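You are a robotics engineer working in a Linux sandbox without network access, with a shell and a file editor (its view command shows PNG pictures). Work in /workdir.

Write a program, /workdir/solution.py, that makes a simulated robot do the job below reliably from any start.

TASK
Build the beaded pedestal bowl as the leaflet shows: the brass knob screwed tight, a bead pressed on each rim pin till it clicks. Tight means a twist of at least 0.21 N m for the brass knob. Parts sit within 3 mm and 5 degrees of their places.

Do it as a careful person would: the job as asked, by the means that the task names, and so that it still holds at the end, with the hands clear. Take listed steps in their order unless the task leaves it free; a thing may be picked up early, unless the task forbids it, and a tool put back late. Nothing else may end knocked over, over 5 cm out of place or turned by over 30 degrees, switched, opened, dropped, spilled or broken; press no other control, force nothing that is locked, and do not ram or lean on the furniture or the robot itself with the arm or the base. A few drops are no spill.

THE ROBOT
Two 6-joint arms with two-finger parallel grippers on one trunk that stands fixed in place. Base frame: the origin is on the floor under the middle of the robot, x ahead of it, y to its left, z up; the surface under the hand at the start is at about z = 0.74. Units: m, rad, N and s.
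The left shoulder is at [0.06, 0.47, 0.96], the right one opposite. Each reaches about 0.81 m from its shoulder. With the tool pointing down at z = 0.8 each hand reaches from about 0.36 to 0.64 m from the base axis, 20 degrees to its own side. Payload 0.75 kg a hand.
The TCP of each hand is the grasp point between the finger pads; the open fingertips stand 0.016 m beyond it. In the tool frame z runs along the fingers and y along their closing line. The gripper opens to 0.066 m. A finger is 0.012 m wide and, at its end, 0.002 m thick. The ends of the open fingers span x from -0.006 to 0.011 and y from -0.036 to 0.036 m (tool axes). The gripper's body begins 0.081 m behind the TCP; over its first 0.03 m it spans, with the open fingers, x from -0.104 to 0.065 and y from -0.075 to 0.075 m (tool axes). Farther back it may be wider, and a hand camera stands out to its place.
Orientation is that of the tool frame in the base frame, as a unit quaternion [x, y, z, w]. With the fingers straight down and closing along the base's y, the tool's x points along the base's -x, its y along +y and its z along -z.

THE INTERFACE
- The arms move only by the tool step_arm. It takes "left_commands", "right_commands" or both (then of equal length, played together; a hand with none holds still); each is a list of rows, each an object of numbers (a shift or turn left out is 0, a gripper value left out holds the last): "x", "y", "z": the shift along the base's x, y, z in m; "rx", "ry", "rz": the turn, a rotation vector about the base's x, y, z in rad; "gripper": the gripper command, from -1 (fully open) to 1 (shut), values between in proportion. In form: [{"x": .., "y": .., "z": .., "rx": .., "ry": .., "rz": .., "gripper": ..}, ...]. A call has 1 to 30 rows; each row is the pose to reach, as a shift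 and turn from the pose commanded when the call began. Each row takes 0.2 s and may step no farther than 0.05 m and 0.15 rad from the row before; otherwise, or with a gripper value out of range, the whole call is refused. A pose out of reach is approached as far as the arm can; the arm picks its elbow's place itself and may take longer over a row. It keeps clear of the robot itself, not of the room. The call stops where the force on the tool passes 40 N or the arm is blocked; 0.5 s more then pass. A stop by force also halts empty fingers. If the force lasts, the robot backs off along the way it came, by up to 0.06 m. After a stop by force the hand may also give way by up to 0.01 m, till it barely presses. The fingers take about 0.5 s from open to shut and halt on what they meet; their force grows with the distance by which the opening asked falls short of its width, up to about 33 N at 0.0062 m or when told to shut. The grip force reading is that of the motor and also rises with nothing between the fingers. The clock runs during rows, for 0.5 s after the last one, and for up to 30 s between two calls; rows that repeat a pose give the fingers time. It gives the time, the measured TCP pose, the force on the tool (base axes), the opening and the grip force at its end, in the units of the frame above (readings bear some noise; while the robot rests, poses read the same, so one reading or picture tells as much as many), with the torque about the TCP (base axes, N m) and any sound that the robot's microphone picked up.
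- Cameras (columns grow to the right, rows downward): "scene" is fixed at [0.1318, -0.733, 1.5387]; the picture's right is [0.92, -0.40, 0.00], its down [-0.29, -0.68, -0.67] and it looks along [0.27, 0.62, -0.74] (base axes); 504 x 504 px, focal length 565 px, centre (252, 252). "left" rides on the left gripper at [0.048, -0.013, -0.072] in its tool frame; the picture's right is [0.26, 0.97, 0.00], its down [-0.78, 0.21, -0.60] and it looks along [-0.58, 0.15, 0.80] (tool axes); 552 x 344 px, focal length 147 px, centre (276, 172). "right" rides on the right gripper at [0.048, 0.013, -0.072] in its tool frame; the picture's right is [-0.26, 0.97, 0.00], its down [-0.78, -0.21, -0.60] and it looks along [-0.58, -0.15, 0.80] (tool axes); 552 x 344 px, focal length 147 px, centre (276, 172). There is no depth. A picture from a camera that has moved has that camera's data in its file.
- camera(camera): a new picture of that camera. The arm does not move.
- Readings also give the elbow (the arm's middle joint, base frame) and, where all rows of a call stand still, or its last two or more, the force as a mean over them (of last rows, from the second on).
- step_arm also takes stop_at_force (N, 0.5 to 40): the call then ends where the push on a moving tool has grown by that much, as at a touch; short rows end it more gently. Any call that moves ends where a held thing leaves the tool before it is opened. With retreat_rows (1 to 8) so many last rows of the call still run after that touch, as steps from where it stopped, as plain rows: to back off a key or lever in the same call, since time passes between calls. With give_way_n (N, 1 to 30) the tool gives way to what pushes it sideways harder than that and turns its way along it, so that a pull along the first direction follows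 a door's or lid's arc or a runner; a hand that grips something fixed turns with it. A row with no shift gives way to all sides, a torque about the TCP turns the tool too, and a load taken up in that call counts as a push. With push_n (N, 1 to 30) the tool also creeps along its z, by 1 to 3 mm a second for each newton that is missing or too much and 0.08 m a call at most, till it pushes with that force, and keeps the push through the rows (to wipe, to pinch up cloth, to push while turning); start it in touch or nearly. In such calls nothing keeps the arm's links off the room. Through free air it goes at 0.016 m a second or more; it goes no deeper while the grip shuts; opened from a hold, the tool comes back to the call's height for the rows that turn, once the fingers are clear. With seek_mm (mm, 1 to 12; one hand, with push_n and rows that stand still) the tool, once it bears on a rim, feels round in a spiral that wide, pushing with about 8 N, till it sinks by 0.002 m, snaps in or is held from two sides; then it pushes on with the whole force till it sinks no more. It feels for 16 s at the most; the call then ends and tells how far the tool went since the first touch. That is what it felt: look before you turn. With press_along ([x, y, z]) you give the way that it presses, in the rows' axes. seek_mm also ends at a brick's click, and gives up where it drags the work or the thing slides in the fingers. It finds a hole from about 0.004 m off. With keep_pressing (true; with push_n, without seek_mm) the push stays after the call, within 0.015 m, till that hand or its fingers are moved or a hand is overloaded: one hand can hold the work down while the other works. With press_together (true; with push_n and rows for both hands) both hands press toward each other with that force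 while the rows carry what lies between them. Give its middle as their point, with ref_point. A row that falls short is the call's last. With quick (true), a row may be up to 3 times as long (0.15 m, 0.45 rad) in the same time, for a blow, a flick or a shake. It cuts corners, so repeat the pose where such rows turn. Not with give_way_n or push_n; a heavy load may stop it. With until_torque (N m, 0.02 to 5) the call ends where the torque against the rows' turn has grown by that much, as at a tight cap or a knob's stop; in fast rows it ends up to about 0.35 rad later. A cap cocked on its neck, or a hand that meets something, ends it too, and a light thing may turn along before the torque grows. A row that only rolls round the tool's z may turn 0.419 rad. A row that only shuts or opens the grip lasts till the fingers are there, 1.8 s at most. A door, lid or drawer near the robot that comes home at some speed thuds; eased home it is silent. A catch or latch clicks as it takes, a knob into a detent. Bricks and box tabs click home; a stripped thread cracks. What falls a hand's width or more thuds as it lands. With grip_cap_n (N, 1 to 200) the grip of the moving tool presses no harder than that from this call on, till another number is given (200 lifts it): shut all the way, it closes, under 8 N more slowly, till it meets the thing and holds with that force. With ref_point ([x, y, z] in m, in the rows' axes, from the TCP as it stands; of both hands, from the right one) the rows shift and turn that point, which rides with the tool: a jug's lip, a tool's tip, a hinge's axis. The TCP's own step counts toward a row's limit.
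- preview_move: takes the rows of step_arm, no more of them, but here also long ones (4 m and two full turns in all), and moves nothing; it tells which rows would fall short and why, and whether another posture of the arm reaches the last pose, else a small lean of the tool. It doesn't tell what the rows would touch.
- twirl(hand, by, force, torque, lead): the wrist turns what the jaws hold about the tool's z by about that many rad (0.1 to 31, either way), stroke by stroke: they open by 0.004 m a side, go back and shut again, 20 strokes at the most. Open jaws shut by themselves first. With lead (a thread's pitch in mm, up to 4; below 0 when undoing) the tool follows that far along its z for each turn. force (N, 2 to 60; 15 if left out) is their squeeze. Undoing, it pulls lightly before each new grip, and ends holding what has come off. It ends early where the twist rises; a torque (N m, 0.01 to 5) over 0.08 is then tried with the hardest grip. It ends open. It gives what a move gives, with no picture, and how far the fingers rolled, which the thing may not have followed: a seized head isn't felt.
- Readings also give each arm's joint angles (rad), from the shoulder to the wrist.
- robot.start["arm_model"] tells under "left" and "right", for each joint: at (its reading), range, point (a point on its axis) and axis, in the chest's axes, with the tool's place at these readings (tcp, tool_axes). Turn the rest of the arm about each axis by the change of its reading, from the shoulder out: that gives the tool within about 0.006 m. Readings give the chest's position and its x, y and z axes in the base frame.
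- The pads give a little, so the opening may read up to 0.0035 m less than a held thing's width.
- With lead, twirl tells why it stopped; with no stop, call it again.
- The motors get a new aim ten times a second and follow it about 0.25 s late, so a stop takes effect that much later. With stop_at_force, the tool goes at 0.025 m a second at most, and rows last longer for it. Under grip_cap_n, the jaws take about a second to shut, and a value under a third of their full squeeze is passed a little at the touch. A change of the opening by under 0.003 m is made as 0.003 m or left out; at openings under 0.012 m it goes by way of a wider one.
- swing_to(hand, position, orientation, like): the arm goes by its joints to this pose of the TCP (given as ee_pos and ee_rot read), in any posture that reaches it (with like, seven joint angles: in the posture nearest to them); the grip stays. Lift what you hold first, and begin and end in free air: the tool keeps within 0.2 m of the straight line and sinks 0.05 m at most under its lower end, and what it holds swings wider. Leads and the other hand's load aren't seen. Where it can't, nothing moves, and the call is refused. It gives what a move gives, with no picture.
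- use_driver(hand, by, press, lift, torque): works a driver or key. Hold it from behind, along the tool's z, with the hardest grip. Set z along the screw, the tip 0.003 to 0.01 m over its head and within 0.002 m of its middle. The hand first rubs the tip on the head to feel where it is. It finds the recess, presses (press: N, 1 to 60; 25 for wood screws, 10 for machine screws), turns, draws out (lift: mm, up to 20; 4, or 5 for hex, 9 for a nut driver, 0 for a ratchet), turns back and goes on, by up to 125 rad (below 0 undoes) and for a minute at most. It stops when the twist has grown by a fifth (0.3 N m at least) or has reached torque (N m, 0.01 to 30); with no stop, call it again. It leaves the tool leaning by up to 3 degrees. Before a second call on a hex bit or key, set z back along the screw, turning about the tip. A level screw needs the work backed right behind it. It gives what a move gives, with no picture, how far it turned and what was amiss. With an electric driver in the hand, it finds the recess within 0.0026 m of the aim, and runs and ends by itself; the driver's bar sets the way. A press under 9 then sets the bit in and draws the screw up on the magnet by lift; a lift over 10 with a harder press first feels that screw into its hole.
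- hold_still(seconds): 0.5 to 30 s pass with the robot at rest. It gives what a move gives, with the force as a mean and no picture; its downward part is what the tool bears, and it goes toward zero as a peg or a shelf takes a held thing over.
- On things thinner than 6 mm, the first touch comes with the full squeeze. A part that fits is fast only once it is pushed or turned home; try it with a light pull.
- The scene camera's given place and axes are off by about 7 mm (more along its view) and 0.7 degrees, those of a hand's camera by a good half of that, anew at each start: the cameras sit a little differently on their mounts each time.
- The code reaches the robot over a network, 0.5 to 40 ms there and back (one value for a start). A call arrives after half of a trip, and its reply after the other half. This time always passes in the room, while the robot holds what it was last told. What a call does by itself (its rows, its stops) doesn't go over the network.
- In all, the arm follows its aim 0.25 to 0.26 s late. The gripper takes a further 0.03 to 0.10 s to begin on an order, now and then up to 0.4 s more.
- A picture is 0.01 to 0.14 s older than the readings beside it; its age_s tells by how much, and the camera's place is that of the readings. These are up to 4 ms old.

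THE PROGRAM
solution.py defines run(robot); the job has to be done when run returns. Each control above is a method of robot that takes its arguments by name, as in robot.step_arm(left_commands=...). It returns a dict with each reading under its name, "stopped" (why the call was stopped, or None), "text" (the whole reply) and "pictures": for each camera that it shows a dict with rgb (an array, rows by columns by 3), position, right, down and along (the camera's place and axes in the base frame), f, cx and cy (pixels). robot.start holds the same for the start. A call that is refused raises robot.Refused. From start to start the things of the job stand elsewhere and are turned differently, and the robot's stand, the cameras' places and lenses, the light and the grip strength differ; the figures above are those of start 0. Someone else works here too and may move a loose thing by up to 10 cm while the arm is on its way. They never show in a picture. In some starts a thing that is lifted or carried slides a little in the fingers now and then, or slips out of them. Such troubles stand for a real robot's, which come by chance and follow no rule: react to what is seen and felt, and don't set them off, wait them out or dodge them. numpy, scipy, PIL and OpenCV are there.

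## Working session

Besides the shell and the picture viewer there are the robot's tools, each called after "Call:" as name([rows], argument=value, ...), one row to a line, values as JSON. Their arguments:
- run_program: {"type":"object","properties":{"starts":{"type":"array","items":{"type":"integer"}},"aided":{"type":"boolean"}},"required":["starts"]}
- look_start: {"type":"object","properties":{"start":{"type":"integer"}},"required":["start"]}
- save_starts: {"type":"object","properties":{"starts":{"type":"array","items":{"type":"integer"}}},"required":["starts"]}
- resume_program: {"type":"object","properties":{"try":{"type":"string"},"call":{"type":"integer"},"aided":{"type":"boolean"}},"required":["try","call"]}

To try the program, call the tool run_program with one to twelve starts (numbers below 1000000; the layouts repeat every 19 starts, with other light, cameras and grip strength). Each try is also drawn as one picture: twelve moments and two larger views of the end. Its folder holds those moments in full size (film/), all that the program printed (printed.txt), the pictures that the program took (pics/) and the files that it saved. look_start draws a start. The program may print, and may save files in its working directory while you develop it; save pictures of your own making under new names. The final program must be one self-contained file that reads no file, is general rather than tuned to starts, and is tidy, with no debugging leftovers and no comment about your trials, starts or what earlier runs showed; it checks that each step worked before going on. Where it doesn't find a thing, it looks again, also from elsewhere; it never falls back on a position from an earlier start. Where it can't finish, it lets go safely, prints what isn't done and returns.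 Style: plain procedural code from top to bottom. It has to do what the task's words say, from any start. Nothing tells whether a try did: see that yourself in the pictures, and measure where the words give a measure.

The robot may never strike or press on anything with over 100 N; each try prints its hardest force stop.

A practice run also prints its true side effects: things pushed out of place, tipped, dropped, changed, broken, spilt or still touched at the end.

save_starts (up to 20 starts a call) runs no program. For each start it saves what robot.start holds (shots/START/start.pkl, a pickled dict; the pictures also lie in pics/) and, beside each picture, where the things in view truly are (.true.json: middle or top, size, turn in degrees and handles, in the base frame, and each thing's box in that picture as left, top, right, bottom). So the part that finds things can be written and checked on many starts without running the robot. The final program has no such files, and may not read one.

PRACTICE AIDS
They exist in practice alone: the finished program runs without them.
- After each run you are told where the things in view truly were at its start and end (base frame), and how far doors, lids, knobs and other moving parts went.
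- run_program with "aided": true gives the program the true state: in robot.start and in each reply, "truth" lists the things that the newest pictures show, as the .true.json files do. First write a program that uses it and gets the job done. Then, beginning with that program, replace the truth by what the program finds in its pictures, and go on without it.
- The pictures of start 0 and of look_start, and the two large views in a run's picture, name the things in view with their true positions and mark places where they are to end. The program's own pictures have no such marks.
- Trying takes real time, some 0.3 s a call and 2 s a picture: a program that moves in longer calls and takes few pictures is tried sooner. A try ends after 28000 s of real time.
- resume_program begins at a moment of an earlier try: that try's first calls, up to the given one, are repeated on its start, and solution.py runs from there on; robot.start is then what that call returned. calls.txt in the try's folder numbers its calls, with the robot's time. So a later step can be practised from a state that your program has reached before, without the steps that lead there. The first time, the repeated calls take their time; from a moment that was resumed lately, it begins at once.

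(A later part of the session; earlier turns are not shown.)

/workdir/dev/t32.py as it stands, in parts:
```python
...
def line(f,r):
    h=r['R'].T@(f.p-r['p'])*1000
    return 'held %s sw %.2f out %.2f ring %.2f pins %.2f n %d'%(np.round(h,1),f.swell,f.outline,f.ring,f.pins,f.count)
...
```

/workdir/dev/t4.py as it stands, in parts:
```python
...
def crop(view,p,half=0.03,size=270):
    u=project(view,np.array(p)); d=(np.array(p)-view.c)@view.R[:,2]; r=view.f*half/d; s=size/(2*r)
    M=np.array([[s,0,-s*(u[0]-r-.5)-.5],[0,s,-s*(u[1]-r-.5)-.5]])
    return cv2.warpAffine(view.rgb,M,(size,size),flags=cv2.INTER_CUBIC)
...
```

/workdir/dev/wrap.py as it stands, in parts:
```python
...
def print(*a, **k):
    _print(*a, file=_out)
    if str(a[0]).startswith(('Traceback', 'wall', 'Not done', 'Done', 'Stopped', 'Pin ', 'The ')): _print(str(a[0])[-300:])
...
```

Call:
run_program(starts=[600,601,602,603,604,605,606,607,608,609,610,611])

```text
start 600: the program ran to its end; ended at 1099 s after 684 calls; force stops 0; side effects: none; picture: runs/052_start600/film.png
truly, at the start (base frame, m): marble plinth middle [0.453, -0.147, 0.801], turned -90.0 degrees; flared foot middle [0.318, -0.022, 0.772], turned -90.0 degrees; wooden collar middle [0.303, -0.117, 0.759], turned -90.0 degrees; fluted dish middle [0.453, 0.108, 0.781], turned -90.0 degrees; brass knob middle [0.303, -0.197, 0.756], turned -90.0 degrees; rim bead middle [0.313, -0.287, 0.766], turned -90.0 degrees; rim bead middle [0.313, -0.339, 0.766], turned -90.0 degrees; rim bead middle [0.313, -0.391, 0.766], turned -90.0 degrees; rim bead middle [0.313, -0.443, 0.766], turned -90.0 degrees; rim bead middle [0.383, -0.287, 0.766], turned -90.0 degrees; rim bead middle [0.383, -0.339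, 0.766], turned -90.0 degrees; rim bead middle [0.383, -0.391, 0.766], turned -90.0 degrees; rim bead middle [0.383, -0.443, 0.766], turned -90.0 degrees; rim bead middle [0.453, -0.287, 0.766], turned -90.0 degrees; rim bead middle [0.453, -0.339, 0.766], turned -90.0 degrees; rim bead middle [0.453, -0.391, 0.766], turned -90.0 degrees
truly, at the end (base frame, m): marble plinth middle [0.449, -0.148, 0.801], turned -88.0 degrees; flared foot middle [0.45, -0.148, 0.79], turned -88.0 degrees; wooden collar middle [0.45, -0.148, 0.829], turned -88.0 degrees; fluted dish middle [0.449, -0.148, 0.877], turned -87.0 degrees; brass knob middle [0.449, -0.148, 0.856], turned -62.0 degrees; rim bead middle [0.383, -0.191, 0.909], turned -92.0 degrees; rim bead middle [0.406, -0.082, 0.909], turned -149.0 degrees; rim bead middle [0.453, -0.227, 0.909], turned -90.0 degrees; rim bead middle [0.528, -0.144, 0.909], turned -150.0 degrees; rim bead middle [0.492, -0.215, 0.909], turned 150.0 degrees; rim bead middle [0.379, -0.112, 0.909], turned -92.0 degrees; rim bead middle [0.515, -0.105, 0.909], turned -102.0 degrees; rim bead middle [0.445, -0.069, 0.909], turned -137.0 degrees; rim bead middle [0.519, -0.184, 0.909], turned -118.0 degrees; rim bead middle [0.413, -0.218, 0.909], turned -30.0 degrees; rim bead middle [0.485, -0.078, 0.909], turned 179.0 degrees
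Done.

start 601: the program ran to its end; ended at 1086 s after 664 calls; force stops 0; side effects: none; picture: runs/052_start601/film.png
truly, at the start (base frame, m): marble plinth middle [0.453, -0.147, 0.801], turned -90.0 degrees; flared foot middle [0.318, -0.022, 0.772], turned -90.0 degrees; wooden collar middle [0.303, -0.117, 0.759], turned -90.0 degrees; fluted dish middle [0.453, 0.108, 0.781], turned -90.0 degrees; brass knob middle [0.303, -0.197, 0.756], turned -90.0 degrees; rim bead middle [0.313, -0.287, 0.766], turned -90.0 degrees; rim bead middle [0.313, -0.339, 0.766], turned -90.0 degrees; rim bead middle [0.313, -0.391, 0.766], turned -90.0 degrees; rim bead middle [0.313, -0.443, 0.766], turned -90.0 degrees; rim bead middle [0.383, -0.287, 0.766], turned -90.0 degrees; rim bead middle [0.383, -0.339, 0.766], turned -90.0 degrees; rim bead middle [0.383, -0.391, 0.766], turned -90.0 degrees; rim bead middle [0.383, -0.443, 0.766], turned -90.0 degrees; rim bead middle [0.453, -0.287, 0.766], turned -90.0 degrees; rim bead middle [0.453, -0.339, 0.766], turned -90.0 degrees; rim bead middle [0.453, -0.391, 0.766], turned -90.0 degrees
truly, at the end (base frame, m): marble plinth middle [0.452, -0.148, 0.801], turned -91.0 degrees; flared foot middle [0.451, -0.149, 0.79], turned -91.0 degrees; wooden collar middle [0.452, -0.148, 0.829], turned -92.0 degrees; fluted dish middle [0.452, -0.149, 0.877], turned -93.0 degrees; brass knob middle [0.452, -0.148, 0.856], turned -65.0 degrees; rim bead middle [0.381, -0.184, 0.909], turned -93.0 degrees; rim bead middle [0.416, -0.078, 0.909], turned 150.0 degrees; rim bead middle [0.447, -0.228, 0.909], turned -92.0 degrees; rim bead middle [0.53, -0.154, 0.909], turned -152.0 degrees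; rim bead middle [0.487, -0.219, 0.909], turned -74.0 degrees; rim bead middle [0.386, -0.105, 0.909], turned -120.0 degrees; rim bead middle [0.522, -0.113, 0.909], turned -124.0 degrees; rim bead middle [0.456, -0.07, 0.909], turned -136.0 degrees; rim bead middle [0.518, -0.192, 0.909], turned -134.0 degrees; rim bead middle [0.408, -0.215, 0.909], turned -59.0 degrees; rim bead middle [0.495, -0.083, 0.909], turned 167.0 degrees
Done.

start 602: the program ran to its end; ended at 1084 s after 676 calls; force stops 0; side effects: none; picture: runs/052_start602/film.png
truly, at the start (base frame, m): marble plinth middle [0.453, -0.147, 0.801], turned -90.0 degrees; flared foot middle [0.318, -0.022, 0.772], turned -90.0 degrees; wooden collar middle [0.303, -0.117, 0.759], turned -90.0 degrees; fluted dish middle [0.453, 0.108, 0.781], turned -90.0 degrees; brass knob middle [0.303, -0.197, 0.756], turned -90.0 degrees; rim bead middle [0.313, -0.287, 0.766], turned -90.0 degrees; rim bead middle [0.313, -0.339, 0.766], turned -90.0 degrees; rim bead middle [0.313, -0.391, 0.766], turned -90.0 degrees; rim bead middle [0.313, -0.443, 0.766], turned -90.0 degrees; rim bead middle [0.383, -0.287, 0.766], turned -90.0 degrees; rim bead middle [0.383, -0.339, 0.766], turned -90.0 degrees; rim bead middle [0.383, -0.391, 0.766], turned -90.0 degrees; rim bead middle [0.383, -0.443, 0.766], turned -90.0 degrees; rim bead middle [0.453, -0.287, 0.766], turned -90.0 degrees; rim bead middle [0.453, -0.339, 0.766], turned -90.0 degrees; rim bead middle [0.453, -0.391, 0.766], turned -90.0 degrees
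truly, at the end (base frame, m): marble plinth middle [0.452, -0.149, 0.801], turned -91.0 degrees; flared foot middle [0.451, -0.149, 0.79], turned -91.0 degrees; wooden collar middle [0.452, -0.148, 0.829], turned -91.0 degrees; fluted dish middle [0.452, -0.148, 0.877], turned -92.0 degrees; brass knob middle [0.452, -0.149, 0.856], turned -64.0 degrees; rim bead middle [0.382, -0.185, 0.909], turned -90.0 degrees; rim bead middle [0.414, -0.078, 0.909], turned 134.0 degrees; rim bead middle [0.449, -0.227, 0.909], turned -90.0 degrees; rim bead middle [0.53, -0.151, 0.909], turned -151.0 degrees; rim bead middle [0.489, -0.218, 0.909], turned -76.0 degrees; rim bead middle [0.384, -0.106, 0.909], turned -121.0 degrees; rim bead middle [0.521, -0.111, 0.909], turned -121.0 degrees; rim bead middle [0.454, -0.069, 0.909], turned -133.0 degrees; rim bead middle [0.519, -0.19, 0.909], turned -137.0 degrees; rim bead middle [0.41, -0.215, 0.909], turned -29.0 degrees; rim bead middle [0.493, -0.081, 0.909], turned 164.0 degrees
Done.

start 603: the program ran to its end; ended at 1134 s after 717 calls; force stops 0; side effects: none; picture: runs/052_start603/film.png
truly, at the start (base frame, m): marble plinth middle [0.453, -0.147, 0.801], turned -90.0 degrees; flared foot middle [0.318, -0.022, 0.772], turned -90.0 degrees; wooden collar middle [0.303, -0.117, 0.759], turned -90.0 degrees; fluted dish middle [0.453, 0.108, 0.781], turned -90.0 degrees; brass knob middle [0.303, -0.197, 0.756], turned -90.0 degrees; rim bead middle [0.313, -0.287, 0.766], turned -90.0 degrees; rim bead middle [0.313, -0.339, 0.766], turned -90.0 degrees; rim bead middle [0.313, -0.391, 0.766], turned -90.0 degrees; rim bead middle [0.313, -0.443, 0.766], turned -90.0 degrees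; rim bead middle [0.383, -0.287, 0.766], turned -90.0 degrees; rim bead middle [0.383, -0.339, 0.766], turned -90.0 degrees; rim bead middle [0.383, -0.391, 0.766], turned -90.0 degrees; rim bead middle [0.383, -0.443, 0.766], turned -90.0 degrees; rim bead middle [0.453, -0.287, 0.766], turned -90.0 degrees; rim bead middle [0.453, -0.339, 0.766], turned -90.0 degrees; rim bead middle [0.453, -0.391, 0.766], turned -90.0 degrees
truly, at the end (base frame, m): marble plinth middle [0.452, -0.148, 0.801], turned -92.0 degrees; flared foot middle [0.452, -0.148, 0.79], turned -92.0 degrees; wooden collar middle [0.452, -0.148, 0.829], turned -93.0 degrees; fluted dish middle [0.451, -0.148, 0.877], turned -93.0 degrees; brass knob middle [0.452, -0.148, 0.856], turned -66.0 degrees; rim bead middle [0.381, -0.184, 0.909], turned -89.0 degrees; rim bead middle [0.416, -0.077, 0.909], turned 146.0 degrees; rim bead middle [0.53, -0.152, 0.909], turned -168.0 degrees; rim bead middle [0.487, -0.218, 0.909], turned -61.0 degrees; rim bead middle [0.385, -0.105, 0.909], turned -118.0 degrees; rim bead middle [0.522, -0.112, 0.909], turned -105.0 degrees; rim bead middle [0.456, -0.069, 0.909], turned -128.0 degrees; rim bead middle [0.518, -0.191, 0.909], turned -121.0 degrees; rim bead middle [0.408, -0.214, 0.909], turned -31.0 degrees; rim bead middle [0.494, -0.081, 0.909], turned 178.0 degrees; rim bead middle [0.373, -0.144, 0.909], turned -92.0 degrees
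Done.

start 604: the program ran to its end; ended at 1139 s after 703 calls; force stops 0; side effects: none; picture: runs/052_start604/film.png
truly, at the start (base frame, m): marble plinth middle [0.455, -0.15, 0.801], turned -90.0 degrees; flared foot middle [0.32, -0.025, 0.772], turned -90.0 degrees; wooden collar middle [0.305, -0.12, 0.759], turned -90.0 degrees; fluted dish middle [0.456, 0.105, 0.781], turned -90.0 degrees; brass knob middle [0.305, -0.2, 0.756], turned -90.0 degrees; rim bead middle [0.314, -0.29, 0.766], turned -90.0 degrees; rim bead middle [0.314, -0.342, 0.766], turned -90.0 degrees; rim bead middle [0.314, -0.394, 0.766], turned -90.0 degrees; rim bead middle [0.313, -0.446, 0.766], turned -90.0 degrees; rim bead middle [0.384, -0.29, 0.766], turned -90.0 degrees; rim bead middle [0.384, -0.342, 0.766], turned -90.0 degrees; rim bead middle [0.384, -0.394, 0.766], turned -90.0 degrees; rim bead middle [0.383, -0.446, 0.766], turned -90.0 degrees; rim bead middle [0.454, -0.29, 0.766], turned -90.0 degrees; rim bead middle [0.454, -0.342, 0.766], turned -90.0 degrees; rim bead middle [0.454, -0.394, 0.766], turned -90.0 degrees
truly, at the end (base frame, m): marble plinth middle [0.453, -0.153, 0.801], turned -92.0 degrees; flared foot middle [0.453, -0.153, 0.79], turned -91.0 degrees; wooden collar middle [0.454, -0.153, 0.829], turned -92.0 degrees; fluted dish middle [0.453, -0.153, 0.877], turned -92.0 degrees; brass knob middle [0.453, -0.153, 0.856], turned -67.0 degrees; rim bead middle [0.383, -0.189, 0.909], turned -91.0 degrees; rim bead middle [0.417, -0.083, 0.909], turned -151.0 degrees; rim bead middle [0.45, -0.232, 0.909], turned -91.0 degrees; rim bead middle [0.532, -0.156, 0.909], turned -168.0 degrees; rim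 bead middle [0.49, -0.223, 0.909], turned -76.0 degrees; rim bead middle [0.387, -0.11, 0.909], turned -99.0 degrees; rim bead middle [0.523, -0.116, 0.909], turned -104.0 degrees; rim bead middle [0.457, -0.074, 0.909], turned -134.0 degrees; rim bead middle [0.52, -0.195, 0.909], turned -120.0 degrees; rim bead middle [0.411, -0.219, 0.909], turned -31.0 degrees; rim bead middle [0.496, -0.086, 0.909], turned -175.0 degrees
Done.

start 605: the program ran to its end; ended at 1190 s after 742 calls; force stops 0; side effects: none; picture: runs/052_start605/film.png
truly, at the start (base frame, m): marble plinth middle [0.457, -0.158, 0.801], turned -90.0 degrees; flared foot middle [0.322, -0.032, 0.772], turned -90.0 degrees; wooden collar middle [0.307, -0.127, 0.759], turned -90.0 degrees; fluted dish middle [0.458, 0.097, 0.781], turned -90.0 degrees; brass knob middle [0.307, -0.207, 0.756], turned -90.0 degrees; rim bead middle [0.316, -0.297, 0.766], turned -90.0 degrees; rim bead middle [0.316, -0.349, 0.766], turned -90.0 degrees; rim bead middle [0.316, -0.401, 0.766], turned -90.0 degrees; rim bead middle [0.316, -0.453, 0.766], turned -90.0 degrees; rim bead middle [0.386, -0.297, 0.766], turned -90.0 degrees; rim bead middle [0.386, -0.349, 0.766], turned -90.0 degrees; rim bead middle [0.386, -0.401, 0.766], turned -90.0 degrees; rim bead middle [0.386, -0.453, 0.766], turned -90.0 degrees; rim bead middle [0.456, -0.298, 0.766], turned -90.0 degrees; rim bead middle [0.456, -0.35, 0.766], turned -90.0 degrees; rim bead middle [0.456, -0.402, 0.766], turned -90.0 degrees
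truly, at the end (base frame, m): marble plinth middle [0.48, -0.185, 0.801], turned -95.0 degrees; flared foot middle [0.48, -0.186, 0.79], turned -95.0 degrees; wooden collar middle [0.48, -0.186, 0.829], turned -95.0 degrees; fluted dish middle [0.479, -0.186, 0.877], turned -95.0 degrees; brass knob middle [0.48, -0.185, 0.856], turned -73.0 degrees; rim bead middle [0.408, -0.219, 0.909], turned -96.0 degrees; rim bead middle [0.446, -0.114, 0.909], turned -156.0 degrees; rim bead middle [0.472, -0.265, 0.909], turned -94.0 degrees; rim bead middle [0.513, -0.258, 0.909], turned 154.0 degrees; rim bead middle [0.415, -0.14, 0.909], turned -125.0 degrees; rim bead middle [0.551, -0.153, 0.909], turned -108.0 degrees; rim bead middle [0.487, -0.107, 0.909], turned -124.0 degrees; rim bead middle [0.544, -0.231, 0.909], turned -136.0 degrees; rim bead middle [0.434, -0.251, 0.909], turned -36.0 degrees; rim bead middle [0.525, -0.121, 0.909], turned -166.0 degrees; rim bead middle [0.401, -0.179, 0.909], turned -95.0 degrees
Done.

start 606: the program ran to its end; ended at 1005 s after 644 calls; force stops 0; side effects: none; picture: runs/052_start606/film.png
truly, at the start (base frame, m): marble plinth middle [0.453, -0.147, 0.801], turned -90.0 degrees; flared foot middle [0.318, -0.022, 0.772], turned -90.0 degrees; wooden collar middle [0.303, -0.117, 0.759], turned -90.0 degrees; fluted dish middle [0.453, 0.108, 0.781], turned -90.0 degrees; brass knob middle [0.303, -0.197, 0.756], turned -90.0 degrees; rim bead middle [0.313, -0.287, 0.766], turned -90.0 degrees; rim bead middle [0.313, -0.339, 0.766], turned -90.0 degrees; rim bead middle [0.313, -0.391, 0.766], turned -90.0 degrees; rim bead middle [0.313, -0.443, 0.766], turned -90.0 degrees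; rim bead middle [0.383, -0.287, 0.766], turned -90.0 degrees; rim bead middle [0.383, -0.339, 0.766], turned -90.0 degrees; rim bead middle [0.383, -0.391, 0.766], turned -90.0 degrees; rim bead middle [0.383, -0.443, 0.766], turned -90.0 degrees; rim bead middle [0.453, -0.287, 0.766], turned -90.0 degrees; rim bead middle [0.453, -0.339, 0.766], turned -90.0 degrees; rim bead middle [0.453, -0.391, 0.766], turned -90.0 degrees
truly, at the end (base frame, m): marble plinth middle [0.452, -0.15, 0.801], turned -91.0 degrees; flared foot middle [0.451, -0.149, 0.79], turned -91.0 degrees; wooden collar middle [0.451, -0.149, 0.829], turned -91.0 degrees; fluted dish middle [0.452, -0.149, 0.877], turned -93.0 degrees; brass knob middle [0.452, -0.15, 0.856], turned -65.0 degrees; rim bead middle [0.382, -0.185, 0.909], turned -88.0 degrees; rim bead middle [0.415, -0.079, 0.909], turned 150.0 degrees; rim bead middle [0.448, -0.228, 0.909], turned -91.0 degrees; rim bead middle [0.531, -0.152, 0.909], turned -150.0 degrees; rim bead middle [0.488, -0.219, 0.909], turned -60.0 degrees; rim bead middle [0.385, -0.106, 0.909], turned -119.0 degrees; rim bead middle [0.522, -0.113, 0.909], turned -105.0 degrees; rim bead middle [0.455, -0.07, 0.909], turned -135.0 degrees; rim bead middle [0.518, -0.191, 0.909], turned -121.0 degrees; rim bead middle [0.409, -0.215, 0.909], turned -32.0 degrees; rim bead middle [0.494, -0.082, 0.909], turned 180.0 degrees
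Done.

start 607: the program ran to its end; ended at 1026 s after 648 calls; force stops 0; side effects: none; picture: runs/052_start607/film.png
truly, at the start (base frame, m): marble plinth middle [0.453, -0.147, 0.801], turned -90.0 degrees; flared foot middle [0.318, -0.022, 0.772], turned -90.0 degrees; wooden collar middle [0.303, -0.117, 0.759], turned -90.0 degrees; fluted dish middle [0.453, 0.108, 0.781], turned -90.0 degrees; brass knob middle [0.303, -0.197, 0.756], turned -90.0 degrees; rim bead middle [0.313, -0.287, 0.766], turned -90.0 degrees; rim bead middle [0.313, -0.339, 0.766], turned -90.0 degrees; rim bead middle [0.313, -0.391, 0.766], turned -90.0 degrees; rim bead middle [0.313, -0.443, 0.766], turned -90.0 degrees; rim bead middle [0.383, -0.287, 0.766], turned -90.0 degrees; rim bead middle [0.383, -0.339, 0.766], turned -90.0 degrees; rim bead middle [0.383, -0.391, 0.766], turned -90.0 degrees; rim bead middle [0.383, -0.443, 0.766], turned -90.0 degrees; rim bead middle [0.453, -0.287, 0.766], turned -90.0 degrees; rim bead middle [0.453, -0.339, 0.766], turned -90.0 degrees; rim bead middle [0.453, -0.391, 0.766], turned -90.0 degrees
truly, at the end (base frame, m): marble plinth middle [0.451, -0.15, 0.801], turned -92.0 degrees; flared foot middle [0.451, -0.15, 0.79], turned -92.0 degrees; wooden collar middle [0.451, -0.15, 0.829], turned -92.0 degrees; fluted dish middle [0.451, -0.149, 0.877], turned -92.0 degrees; brass knob middle [0.451, -0.15, 0.856], turned -68.0 degrees; rim bead middle [0.381, -0.186, 0.909], turned -91.0 degrees; rim bead middle [0.414, -0.079, 0.909], turned -151.0 degrees; rim bead middle [0.448, -0.228, 0.909], turned -92.0 degrees; rim bead middle [0.53, -0.153, 0.909], turned -151.0 degrees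; rim bead middle [0.488, -0.219, 0.909], turned -61.0 degrees; rim bead middle [0.384, -0.107, 0.909], turned -120.0 degrees; rim bead middle [0.521, -0.113, 0.909], turned -127.0 degrees; rim bead middle [0.454, -0.07, 0.909], turned -136.0 degrees; rim bead middle [0.518, -0.192, 0.909], turned -136.0 degrees; rim bead middle [0.409, -0.216, 0.909], turned -31.0 degrees; rim bead middle [0.493, -0.083, 0.909], turned 165.0 degrees
Done.

start 608: the program ran to its end; ended at 1065 s after 664 calls; force stops 0; side effects: none; picture: runs/052_start608/film.png
truly, at the start (base frame, m): marble plinth middle [0.453, -0.147, 0.801], turned -90.0 degrees; flared foot middle [0.318, -0.022, 0.772], turned -90.0 degrees; wooden collar middle [0.303, -0.117, 0.759], turned -90.0 degrees; fluted dish middle [0.453, 0.108, 0.781], turned -90.0 degrees; brass knob middle [0.303, -0.197, 0.756], turned -90.0 degrees; rim bead middle [0.313, -0.287, 0.766], turned -90.0 degrees; rim bead middle [0.313, -0.339, 0.766], turned -90.0 degrees; rim bead middle [0.313, -0.391, 0.766], turned -90.0 degrees; rim bead middle [0.313, -0.443, 0.766], turned -90.0 degrees; rim bead middle [0.383, -0.287, 0.766], turned -90.0 degrees; rim bead middle [0.383, -0.339, 0.766], turned -90.0 degrees; rim bead middle [0.383, -0.391, 0.766], turned -90.0 degrees; rim bead middle [0.383, -0.443, 0.766], turned -90.0 degrees; rim bead middle [0.453, -0.287, 0.766], turned -90.0 degrees; rim bead middle [0.453, -0.339, 0.766], turned -90.0 degrees; rim bead middle [0.453, -0.391, 0.766], turned -90.0 degrees
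truly, at the end (base frame, m): marble plinth middle [0.453, -0.152, 0.801], turned -94.0 degrees; flared foot middle [0.453, -0.152, 0.79], turned -92.0 degrees; wooden collar middle [0.453, -0.151, 0.829], turned -94.0 degrees; fluted dish middle [0.454, -0.151, 0.877], turned -95.0 degrees; brass knob middle [0.453, -0.152, 0.856], turned -64.0 degrees; rim bead middle [0.382, -0.185, 0.909], turned -92.0 degrees; rim bead middle [0.42, -0.08, 0.909], turned 150.0 degrees; rim bead middle [0.447, -0.23, 0.909], turned -89.0 degrees; rim bead middle [0.532, -0.158, 0.909], turned -150.0 degrees; rim bead middle [0.487, -0.223, 0.909], turned -61.0 degrees; rim bead middle [0.389, -0.106, 0.909], turned -121.0 degrees; rim bead middle [0.525, -0.118, 0.909], turned -105.0 degrees; rim bead middle [0.46, -0.073, 0.909], turned -135.0 degrees; rim bead middle [0.518, -0.196, 0.909], turned -120.0 degrees; rim bead middle [0.408, -0.216, 0.909], turned -33.0 degrees; rim bead middle [0.499, -0.086, 0.909], turned -179.0 degrees
Done.

start 609: the program ran to its end; ended at 990 s after 629 calls; force stops 0; side effects: none; picture: runs/052_start609/film.png
truly, at the start (base frame, m): marble plinth middle [0.453, -0.147, 0.801], turned -90.0 degrees; flared foot middle [0.318, -0.022, 0.772], turned -90.0 degrees; wooden collar middle [0.303, -0.117, 0.759], turned -90.0 degrees; fluted dish middle [0.453, 0.108, 0.781], turned -90.0 degrees; brass knob middle [0.303, -0.197, 0.756], turned -90.0 degrees; rim bead middle [0.313, -0.287, 0.766], turned -90.0 degrees; rim bead middle [0.313, -0.339, 0.766], turned -90.0 degrees; rim bead middle [0.313, -0.391, 0.766], turned -90.0 degrees; rim bead middle [0.313, -0.443, 0.766], turned -90.0 degrees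; rim bead middle [0.383, -0.287, 0.766], turned -90.0 degrees; rim bead middle [0.383, -0.339, 0.766], turned -90.0 degrees; rim bead middle [0.383, -0.391, 0.766], turned -90.0 degrees; rim bead middle [0.383, -0.443, 0.766], turned -90.0 degrees; rim bead middle [0.453, -0.287, 0.766], turned -90.0 degrees; rim bead middle [0.453, -0.339, 0.766], turned -90.0 degrees; rim bead middle [0.453, -0.391, 0.766], turned -90.0 degrees
truly, at the end (base frame, m): marble plinth middle [0.449, -0.146, 0.801], turned -90.0 degrees; flared foot middle [0.449, -0.147, 0.79], turned -90.0 degrees; wooden collar middle [0.449, -0.147, 0.829], turned -90.0 degrees; fluted dish middle [0.449, -0.147, 0.877], turned -90.0 degrees; brass knob middle [0.449, -0.146, 0.856], turned -65.0 degrees; rim bead middle [0.38, -0.186, 0.909], turned -90.0 degrees; rim bead middle [0.41, -0.078, 0.909], turned -151.0 degrees; rim bead middle [0.448, -0.226, 0.909], turned -90.0 degrees; rim bead middle [0.528, -0.147, 0.909], turned -166.0 degrees; rim bead middle [0.488, -0.215, 0.909], turned -61.0 degrees; rim bead middle [0.381, -0.107, 0.909], turned -120.0 degrees; rim bead middle [0.517, -0.108, 0.909], turned -106.0 degrees; rim bead middle [0.449, -0.068, 0.909], turned -151.0 degrees; rim bead middle [0.517, -0.187, 0.909], turned -121.0 degrees; rim bead middle [0.409, -0.215, 0.909], turned -30.0 degrees; rim bead middle [0.489, -0.079, 0.909], turned 180.0 degrees
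Done.

start 610: the program ran to its end; ended at 999 s after 617 calls; force stops 0; side effects: none; picture: runs/052_start610/film.png
truly, at the start (base frame, m): marble plinth middle [0.453, -0.147, 0.801], turned -90.0 degrees; flared foot middle [0.318, -0.022, 0.772], turned -90.0 degrees; wooden collar middle [0.303, -0.117, 0.759], turned -90.0 degrees; fluted dish middle [0.453, 0.108, 0.781], turned -90.0 degrees; brass knob middle [0.303, -0.197, 0.756], turned -90.0 degrees; rim bead middle [0.313, -0.287, 0.766], turned -90.0 degrees; rim bead middle [0.313, -0.339, 0.766], turned -90.0 degrees; rim bead middle [0.313, -0.391, 0.766], turned -90.0 degrees; rim bead middle [0.313, -0.443, 0.766], turned -90.0 degrees; rim bead middle [0.383, -0.287, 0.766], turned -90.0 degrees; rim bead middle [0.383, -0.339, 0.766], turned -90.0 degrees; rim bead middle [0.383, -0.391, 0.766], turned -90.0 degrees; rim bead middle [0.383, -0.443, 0.766], turned -90.0 degrees; rim bead middle [0.453, -0.287, 0.766], turned -90.0 degrees; rim bead middle [0.453, -0.339, 0.766], turned -90.0 degrees; rim bead middle [0.453, -0.391, 0.766], turned -90.0 degrees
truly, at the end (base frame, m): marble plinth middle [0.453, -0.149, 0.801], turned -91.0 degrees; flared foot middle [0.453, -0.148, 0.79], turned -91.0 degrees; wooden collar middle [0.452, -0.148, 0.829], turned -91.0 degrees; fluted dish middle [0.452, -0.148, 0.877], turned -91.0 degrees; brass knob middle [0.453, -0.149, 0.856], turned -66.0 degrees; rim bead middle [0.383, -0.186, 0.909], turned -91.0 degrees; rim bead middle [0.414, -0.079, 0.909], turned -136.0 degrees; rim bead middle [0.451, -0.227, 0.909], turned -90.0 degrees; rim bead middle [0.531, -0.15, 0.909], turned -164.0 degrees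; rim bead middle [0.491, -0.217, 0.909], turned 167.0 degrees; rim bead middle [0.385, -0.107, 0.909], turned -105.0 degrees; rim bead middle [0.522, -0.11, 0.909], turned -104.0 degrees; rim bead middle [0.454, -0.069, 0.909], turned -152.0 degrees; rim bead middle [0.52, -0.189, 0.909], turned -121.0 degrees; rim bead middle [0.412, -0.216, 0.909], turned -16.0 degrees; rim bead middle [0.493, -0.08, 0.909], turned 180.0 degrees
Done.

start 611: the program ran to its end; ended at 1032 s after 648 calls; force stops 0; side effects: none; picture: runs/052_start611/film.png
truly, at the start (base frame, m): marble plinth middle [0.449, -0.132, 0.801], turned -88.0 degrees; flared foot middle [0.31, -0.011, 0.772], turned -88.0 degrees; wooden collar middle [0.298, -0.106, 0.759], turned -88.0 degrees; fluted dish middle [0.441, 0.123, 0.781], turned -88.0 degrees; brass knob middle [0.3, -0.186, 0.756], turned -88.0 degrees; rim bead middle [0.313, -0.276, 0.766], turned -88.0 degrees; rim bead middle [0.314, -0.328, 0.766], turned -88.0 degrees; rim bead middle [0.316, -0.38, 0.766], turned -88.0 degrees; rim bead middle [0.317, -0.432, 0.766], turned -88.0 degrees; rim bead middle [0.383, -0.274, 0.766], turned -88.0 degrees; rim bead middle [0.384, -0.326, 0.766], turned -88.0 degrees; rim bead middle [0.386, -0.378, 0.766], turned -88.0 degrees; rim bead middle [0.387, -0.43, 0.766], turned -88.0 degrees; rim bead middle [0.453, -0.272, 0.766], turned -88.0 degrees; rim bead middle [0.454, -0.324, 0.766], turned -88.0 degrees; rim bead middle [0.456, -0.376, 0.766], turned -88.0 degrees
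truly, at the end (base frame, m): marble plinth middle [0.447, -0.134, 0.801], turned -90.0 degrees; flared foot middle [0.447, -0.134, 0.79], turned -90.0 degrees; wooden collar middle [0.447, -0.135, 0.829], turned -90.0 degrees; fluted dish middle [0.447, -0.135, 0.877], turned -92.0 degrees; brass knob middle [0.447, -0.134, 0.856], turned -64.0 degrees; rim bead middle [0.377, -0.172, 0.909], turned -91.0 degrees; rim bead middle [0.41, -0.065, 0.909], turned 138.0 degrees; rim bead middle [0.444, -0.214, 0.909], turned -90.0 degrees; rim bead middle [0.526, -0.138, 0.909], turned -148.0 degrees; rim bead middle [0.484, -0.205, 0.909], turned -70.0 degrees; rim bead middle [0.38, -0.093, 0.909], turned -114.0 degrees; rim bead middle [0.517, -0.098, 0.909], turned -118.0 degrees; rim bead middle [0.45, -0.056, 0.909], turned -134.0 degrees; rim bead middle [0.405, -0.202, 0.909], turned -45.0 degrees; rim bead middle [0.489, -0.068, 0.909], turned 168.0 degrees; rim bead middle [0.368, -0.132, 0.909], turned -91.0 degrees
Done.
```

```bash
cd /workdir; for s in 600 601 602 603 604 605 606 607 608 609 610 611; do d=runs/052_start$s; echo "$s pics=$(ls $d/pics/*.png | wc -l) calls=$(wc -l < $d/calls.txt) thud=$(grep -ci thud $d/calls.txt) click=$(grep -ci click $d/calls.txt)"; done; ls runs/052_start605; ls runs/052_start605/film; head -20 runs/052_start605/calls.txt | cut -c1-250
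```

```text
600 pics=142 calls=684 thud=0 click=0
601 pics=154 calls=664 thud=0 click=0
602 pics=142 calls=676 thud=0 click=0
603 pics=157 calls=717 thud=0 click=0
604 pics=155 calls=703 thud=0 click=0
605 pics=172 calls=742 thud=0 click=0
606 pics=142 calls=644 thud=0 click=0
607 pics=142 calls=648 thud=0 click=0
608 pics=150 calls=664 thud=0 click=0
609 pics=142 calls=629 thud=0 click=0
610 pics=142 calls=617 thud=0 click=0
611 pics=142 calls=648 thud=0 click=0
calls.txt
film
film.png
pics
printed.txt
solution.py
00_0s.png
01_53s.png
02_88s.png
03_128s.png
04_186s.png
05_269s.png
06_424s.png
07_592s.png
08_772s.png
09_909s.png
10_1062s.png
11_1190s.png
1 3.0 s step_arm
2 4.4 s swing_to
3 4.4 s camera
4 6.6 s step_arm
5 6.6 s camera
6 10.3 s step_arm
7 10.3 s camera
8 12.8 s step_arm
9 12.8 s camera
10 17.1 s step_arm
11 17.1 s camera
12 20.4 s step_arm
13 20.4 s camera
14 23.4 s step_arm
15 23.4 s camera
16 26.7 s step_arm
17 26.8 s camera
18 28.0 s step_arm
19 28.0 s camera
20 30.6 s step_arm
```

View /workdir/runs/052_start605/film.png

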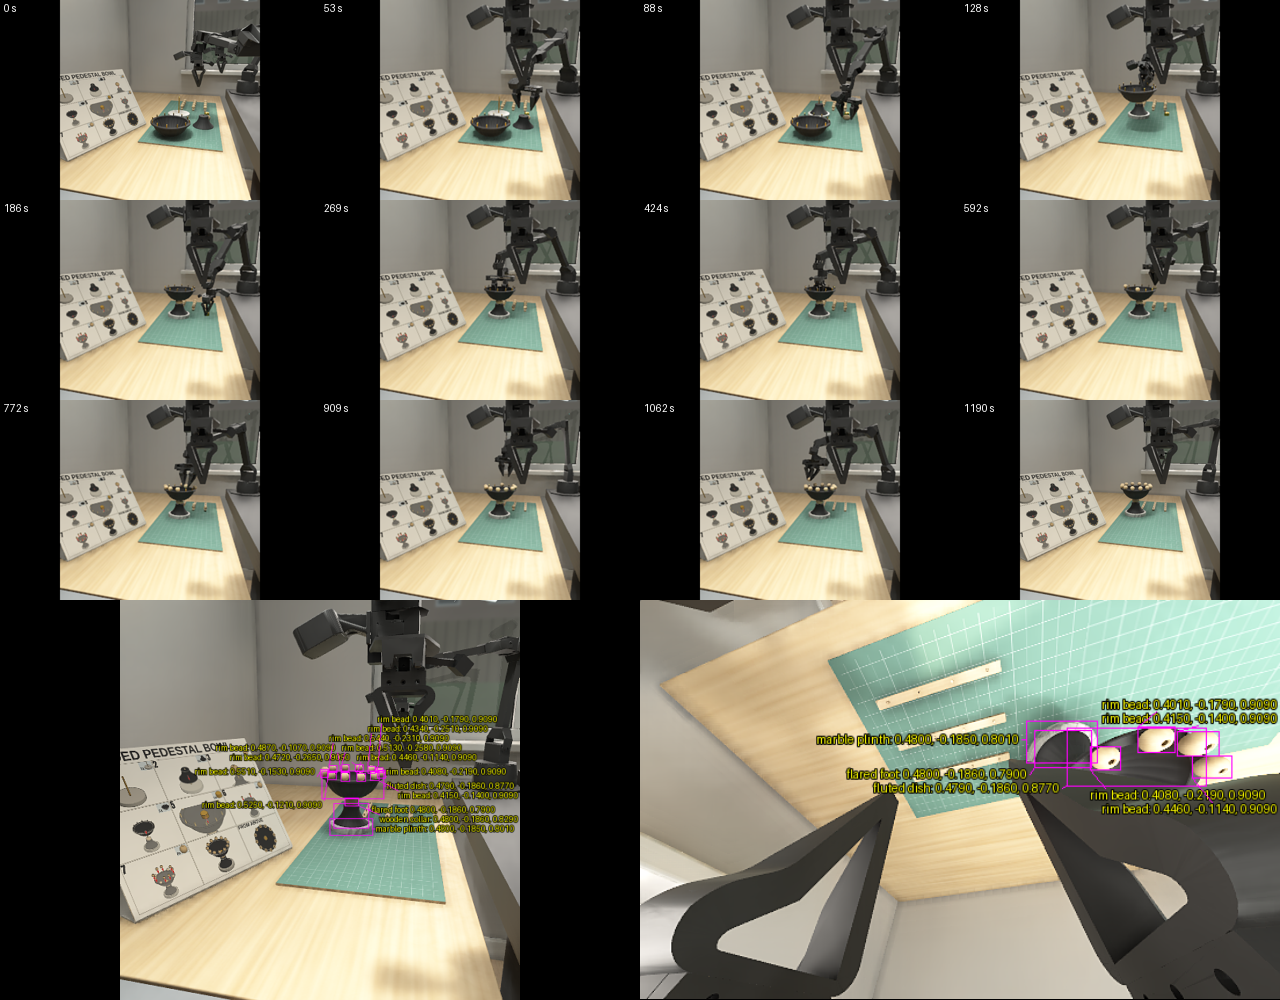

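```bash
cd /workdir && python - <<'E'
from PIL import Image, ImageDraw
import glob
fs=sorted(glob.glob('runs/052_start605/film/*.png'))
im=Image.open(fs[0]); print(im.size)
W,H=im.size
box=(int(W*.38),int(H*.36),int(W*.88),int(H*.76))
tiles=[]
for f in fs:
    t=Image.open(f).convert('RGB').crop(box); t=t.resize((420,int(420*t.size[1]/t.size[0])),Image.LANCZOS)
    d=ImageDraw.Draw(t); d.text((4,4),f.split('/')[-1],fill=(255,0,0))
    for x in range(0,420,42): d.line([(x,0),(x,t.size[1])],fill=(255,255,0),width=1) if x==168 else None
    tiles.append(t)
w,h=tiles[0].size
S=Image.new('RGB',(w*4,h*3))
for i,t in enumerate(tiles): S.paste(t,((i%4)*w,(i//4)*h))
S.save('dev/f605.png')
E
cat dev/tsheet.py; cat runs/052_start605/printed.txt; ls runs/052_start605/pics | head; cat runs/052_start605/pics/$(ls runs/052_start605/pics | grep json | sed -n 10p)
```

```text
(640, 400)
"""contact sheet of the right hand's pictures by robot time: RUN t0 t1 out [cols]"""
import sys,glob,os
from PIL import Image, ImageDraw
run,t0,t1,out=sys.argv[1],float(sys.argv[2]),float(sys.argv[3]),sys.argv[4]; cols=int(sys.argv[5]) if len(sys.argv)>5 else 7
cams=[l.split() for l in open(f'runs/{run}/calls.txt') if 'camera' in l]
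fs=sorted(glob.glob(f'runs/{run}/pics/*_right.png'))[1:]
sel=[(c,f) for c,f in zip(cams,fs) if t0<=float(c[1])<=t1]
w,h=280,210
im=Image.new('RGB',(cols*w,((len(sel)+cols-1)//cols)*h))
for i,(c,f) in enumerate(sel):
    t=Image.open(f).crop((116,10,436,250)).resize((w,h),Image.BICUBIC); ImageDraw.Draw(t).text((4,4),'#%s %ss %s'%(c[0],c[1],os.path.basename(f)[:3]),fill=(255,0,0)); im.paste(t,((i%cols)*w,(i//cols)*h))
im.save(out); print(len(sel))
Done.
000_left.json
000_left.png
000_right.json
000_right.png
000_scene.json
000_scene.png
003_right.json
003_right.png
006_right.json
006_right.png
{"position": [0.2992, -0.1177, 0.9797], "right": [0.2684, 0.906, 0.3274], "down": [0.7737, -0.4052, 0.4871], "along": [0.5739, 0.1226, -0.8097], "f": 147.1, "cx": 276.0, "cy": 172.0, "age_s": 0.044}
```

View /workdir/dev/f605.png

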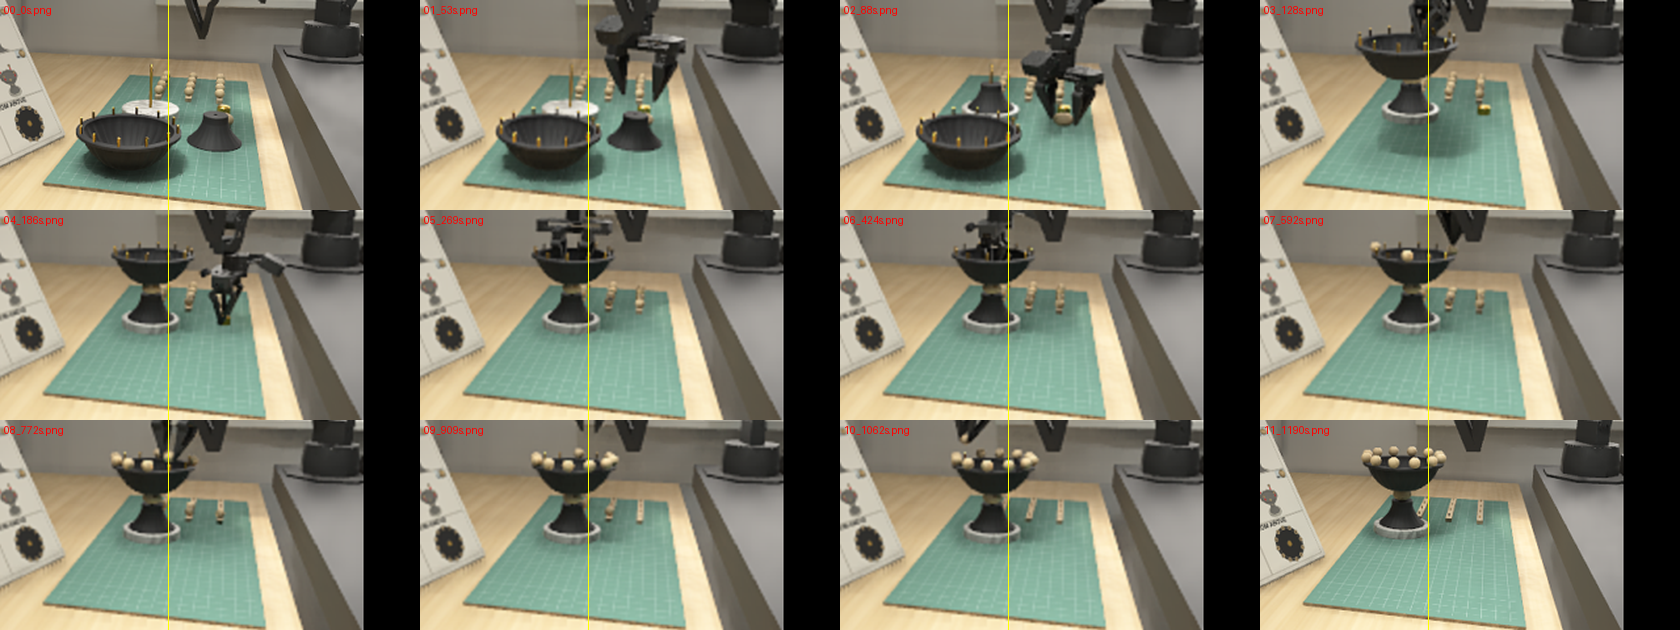

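```bash
cd /workdir && python dev/tsheet.py 052_start605 1040 1195 dev/s605.png 7; awk '$2>=1040' runs/052_start605/calls.txt | tr '\n' ';' | cut -c1-4000
```

```text
27
645 1040.6 s step_arm;646 1042.3 s step_arm;647 1044.2 s step_arm;648 1044.2 s camera;649 1046.2 s step_arm;650 1046.2 s camera;651 1047.6 s step_arm;652 1049.1 s step_arm;653 1049.1 s camera;654 1051.2 s step_arm;655 1051.2 s camera;656 1053.0 s step_arm;657 1053.0 s camera;658 1055.4 s step_arm;659 1057.1 s step_arm;660 1058.9 s step_arm;661 1060.6 s step_arm;662 1060.6 s camera;663 1062.5 s step_arm;664 1062.5 s camera;665 1063.9 s step_arm;666 1065.5 s step_arm;667 1065.5 s camera;668 1067.8 s step_arm;669 1067.8 s camera;670 1069.5 s step_arm;671 1069.5 s camera;672 1072.0 s step_arm;673 1073.7 s step_arm;674 1075.5 s step_arm;675 1077.2 s step_arm;676 1079.1 s step_arm;677 1079.2 s camera;678 1081.2 s step_arm;679 1081.2 s camera;680 1083.1 s step_arm;681 1083.8 s step_arm;682 1087.8 s step_arm;683 1087.8 s camera;684 1089.4 s step_arm;685 1090.7 s step_arm;686 1092.5 s step_arm;687 1094.8 s step_arm;688 1097.5 s step_arm;689 1097.5 s camera;690 1099.0 s step_arm;691 1102.8 s step_arm;692 1102.8 s camera;693 1104.4 s step_arm;694 1108.1 s step_arm;695 1108.1 s camera;696 1110.1 s step_arm;697 1116.3 s step_arm;698 1116.3 s camera;699 1118.3 s step_arm;700 1122.5 s step_arm;701 1122.5 s camera;702 1124.5 s step_arm;703 1128.7 s step_arm;704 1128.7 s camera;705 1133.7 s step_arm;706 1139.5 s step_arm;707 1139.5 s camera;708 1141.0 s step_arm;709 1141.0 s camera;710 1142.8 s step_arm;711 1144.5 s step_arm;712 1145.5 s step_arm;713 1146.6 s step_arm;714 1146.6 s camera;715 1149.6 s step_arm;716 1152.3 s step_arm;717 1152.3 s camera;718 1155.5 s step_arm;719 1155.5 s camera;720 1157.3 s step_arm;721 1157.4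 s camera;722 1159.9 s step_arm;723 1161.6 s step_arm;724 1163.3 s step_arm;725 1165.1 s step_arm;726 1166.8 s step_arm;727 1168.5 s step_arm;728 1170.3 s step_arm;729 1172.0 s step_arm;730 1172.0 s camera;731 1173.4 s step_arm;732 1174.4 s step_arm;733 1177.0 s step_arm;734 1177.0 s camera;735 1179.0 s step_arm;736 1180.7 s step_arm;737 1182.5 s step_arm;738 1184.2 s step_arm;739 1185.1 s step_arm;740 1186.0 s step_arm;741 1187.0 s step_arm;742 1189.9 s step_arm;
```

View /workdir/dev/s605.png

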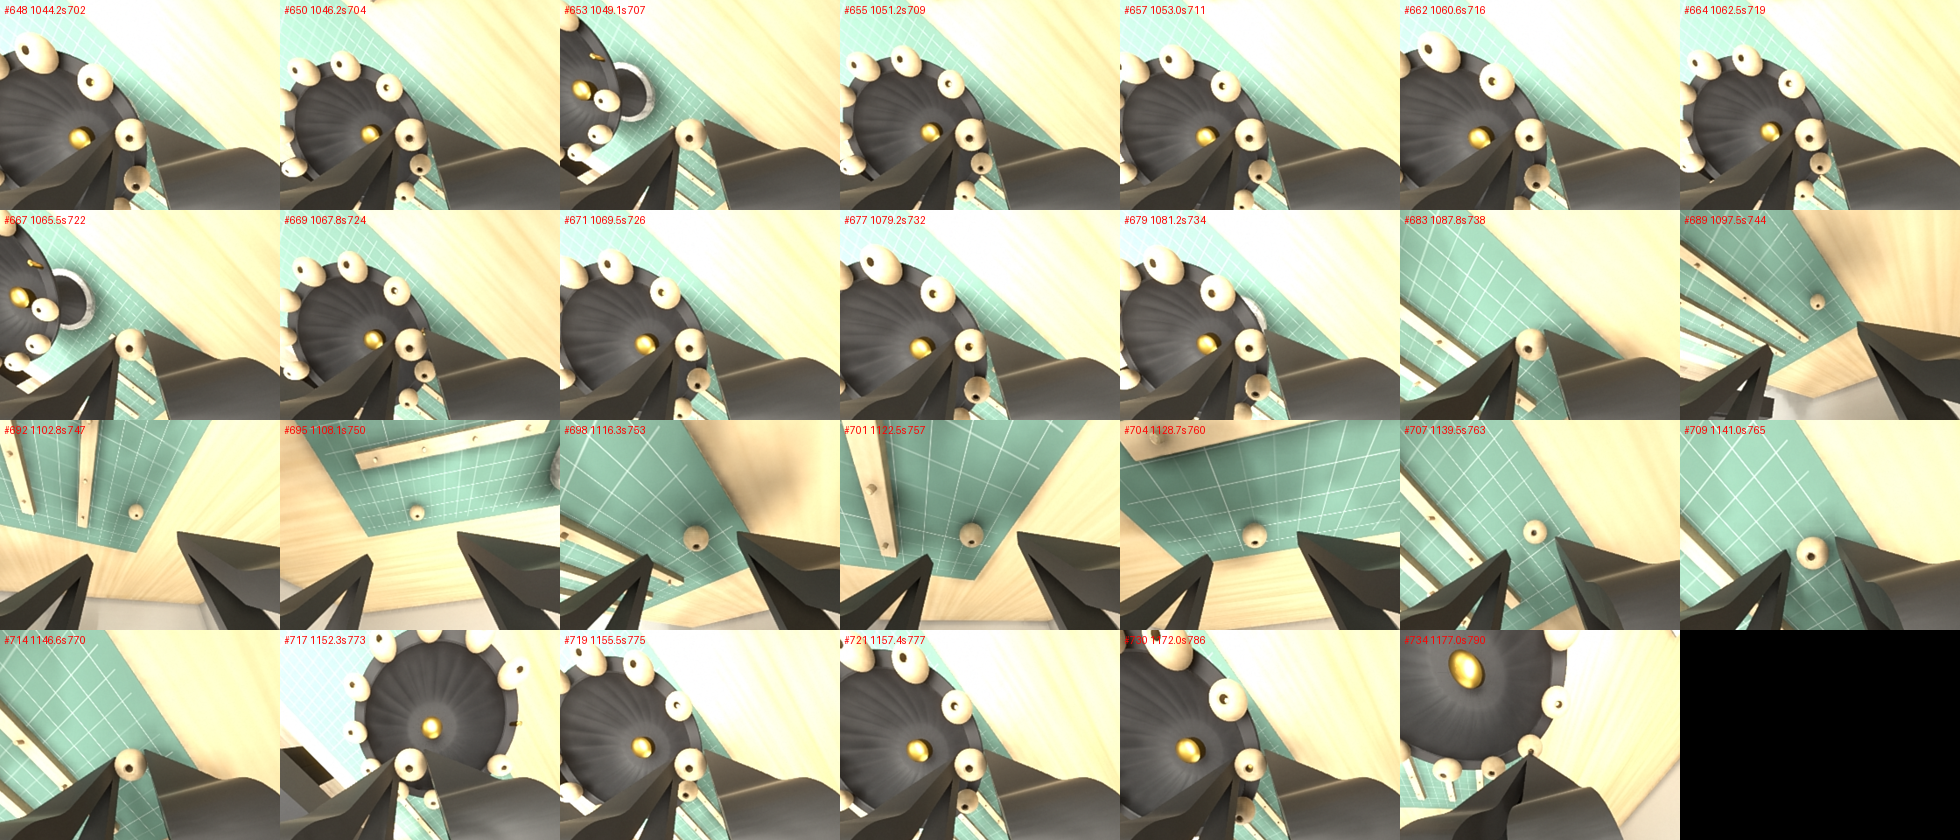

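```bash
cd /workdir && grep -n "^def " solution.py | sed -n 1,200p
```

```text
38:def turn(w):
42:def turn_of(R):
46:def nearest_rotation(M):
51:def gap(p, R, p0, R0):
55:def length(v):
59:def at_height(p, z):
63:def attitude(yaw, pitch=0.0, roll=0.0):
68:def least_turn(a, b):
74:def wrap(angle):
78:def lean_and_yaw(R):
84:def heading(p):
92:def rays(pic, uv):
97:def green_mask(rgb):
103:def grid_points(pic):
119:def grid_terms(ray, normal, f, c, R):
137:def grid_fit(ray, normal, f, c0, R0, seed, spread):
157:def grid_pose(pic, c0, R0, spread):
177:def cell_votes(pic, c, R, shifts):
192:def read_arm_model(start):
201:def read_pose(reply, hand='right'):
205:def nominal_tool(q):
217:def fitted_tool(q):
224:def true_tool(q):
230:def camera_on(p, R):
234:def joints_for(model, p, R, q):
247:def calibrate():
267:def view_from(p, R, rgb):
272:def look(learn=False):
297:def note(reply):
309:def check_load():
314:def as_row(shift, gripper=None):
321:def short_steps(last, aims):
332:def play(aims, gripper=None, **options):
347:def joints_along(p0, R0, q, p, R, step):
361:def droop(q):
366:def move(*poses, step=0.03, gripper=None, free=True):
389:def fine_step(point, target):
397:def shoulder_aim(step):
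404:def settle(target, point=np.zeros(3), within=0.0005, slack=0.0015):
417:def sink(step):
423:def lead_for(force):
429:def jaws(width):
433:def set_jaws(width):
438:def begin(robot):
450:def swing(p, R):
463:def park_left_arm():
470:def find_mat():
491:def survey():
505:def revolve(profile, n=96):
510:def ball_profile(r, half_axis, half_height):
515:def shape(name, profile, blobs, solids, rings=(), tilts=(0,), **more):
559:def project(view, points):
564:def sample(image, uv):
569:def blot(mask, view, points, margin):
575:def prepare(view):
585:def outline(view, part, p, R):
608:def peak(score):
615:def edge_offsets(view, uv, normal, kind, reach):
631:def pin_points(p, R, z):
635:def yellowness(view, uv):
640:def pin_ends(view, fit):
648:def pin_offsets(view, p, R, reach):
672:def without(view, parts):
680:def features(view, part, p, R, reach, beads=()):
694:def fit_part(views, part, p0, R0, spread, axes=np.eye(3), reaches=(6, 4, 3, 2, 2), beads=()):
728:def edge_field(view):
740:def blob_votes(view, centres, radius, half):
759:def ground(points):
764:def likely_places(views, part, middle, half, lift, most):
787:def lattice(x, y, z, step=0.015):
804:def thing(part, p, R=np.eye(3), strayed=False):
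809:def centre(item):
814:def tilt(up):
819:def room_at(points, but=()):
831:def clearance(poses, width, but=()):
838:def strain(p, R):
852:def backed(p, R, z):
858:def way_in(p, R):
863:def cheapest(choices, width, but=(), least_room=0.002):
878:def safe_height():
884:def travel(p, R, opening=None):
896:def held():
901:def tool_for(p, R, height=0.0):
907:def opening_for(part):
911:def grip_pose(item, R):
919:def working_grips(item):
938:def turning_grips(item):
947:def plan_grip(item, grips, least_room):
954:def free_spots(item):
965:def plan_rest():
979:def convincing(fit, least=0.6):
983:def best_fit(fits):
987:def yaw_of(R):
991:def loose(part):
995:def forget(item):
1001:def other_way_up(bead):
1006:def take_stock(views):
1024:def confirm(item, view):
1035:def views_round(p, distance):
1055:def fit_any_way(views, part, p):
1068:def is_free(part, p):
1073:def places_round(part, spot):
1084:def search(part):
1105:def find(part):
1114:def fit_held_dish(view, p, R):
1125:def fit_held_part(view, part, p, R, pushed):
1144:def see_held(view, pushed=False):
1156:def marker():
1161:def shift_stack(p, R):
1170:def past_load(view):
1177:def see_stack(view):
1192:def vantages(R):
1205:def check_stack(R):
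1235:def grip(item, R):
1262:def let_go():
1268:def set_aside():
1281:def fetch(part):
1299:def fell_into_place(item, seat):
1307:def bring(part, put_on, seat):
1329:def thread_on(tip, height, depth):
1344:def back_off(height, rise):
1351:def lower_onto(tip, R, height, depth):
1377:def on_axis(z):
1381:def slide_down_rod(item):
1399:def stack(part):
1405:def bearing_down(turns):
1415:def stroke():
1424:def tighten(felt):
1435:def grip_knob_anew(item, R):
1450:def screw_down():
1472:def pin_at(k, z=PIN_TOP):
1476:def plan_pin(k):
1489:def set_on_pin(k):
1496:def plan_press(top):
1504:def press_bead(k):
1521:def fit_bead(k):
1538:def withdraw():
1550:def fit_beads(undone):
1563:def run(robot):
```

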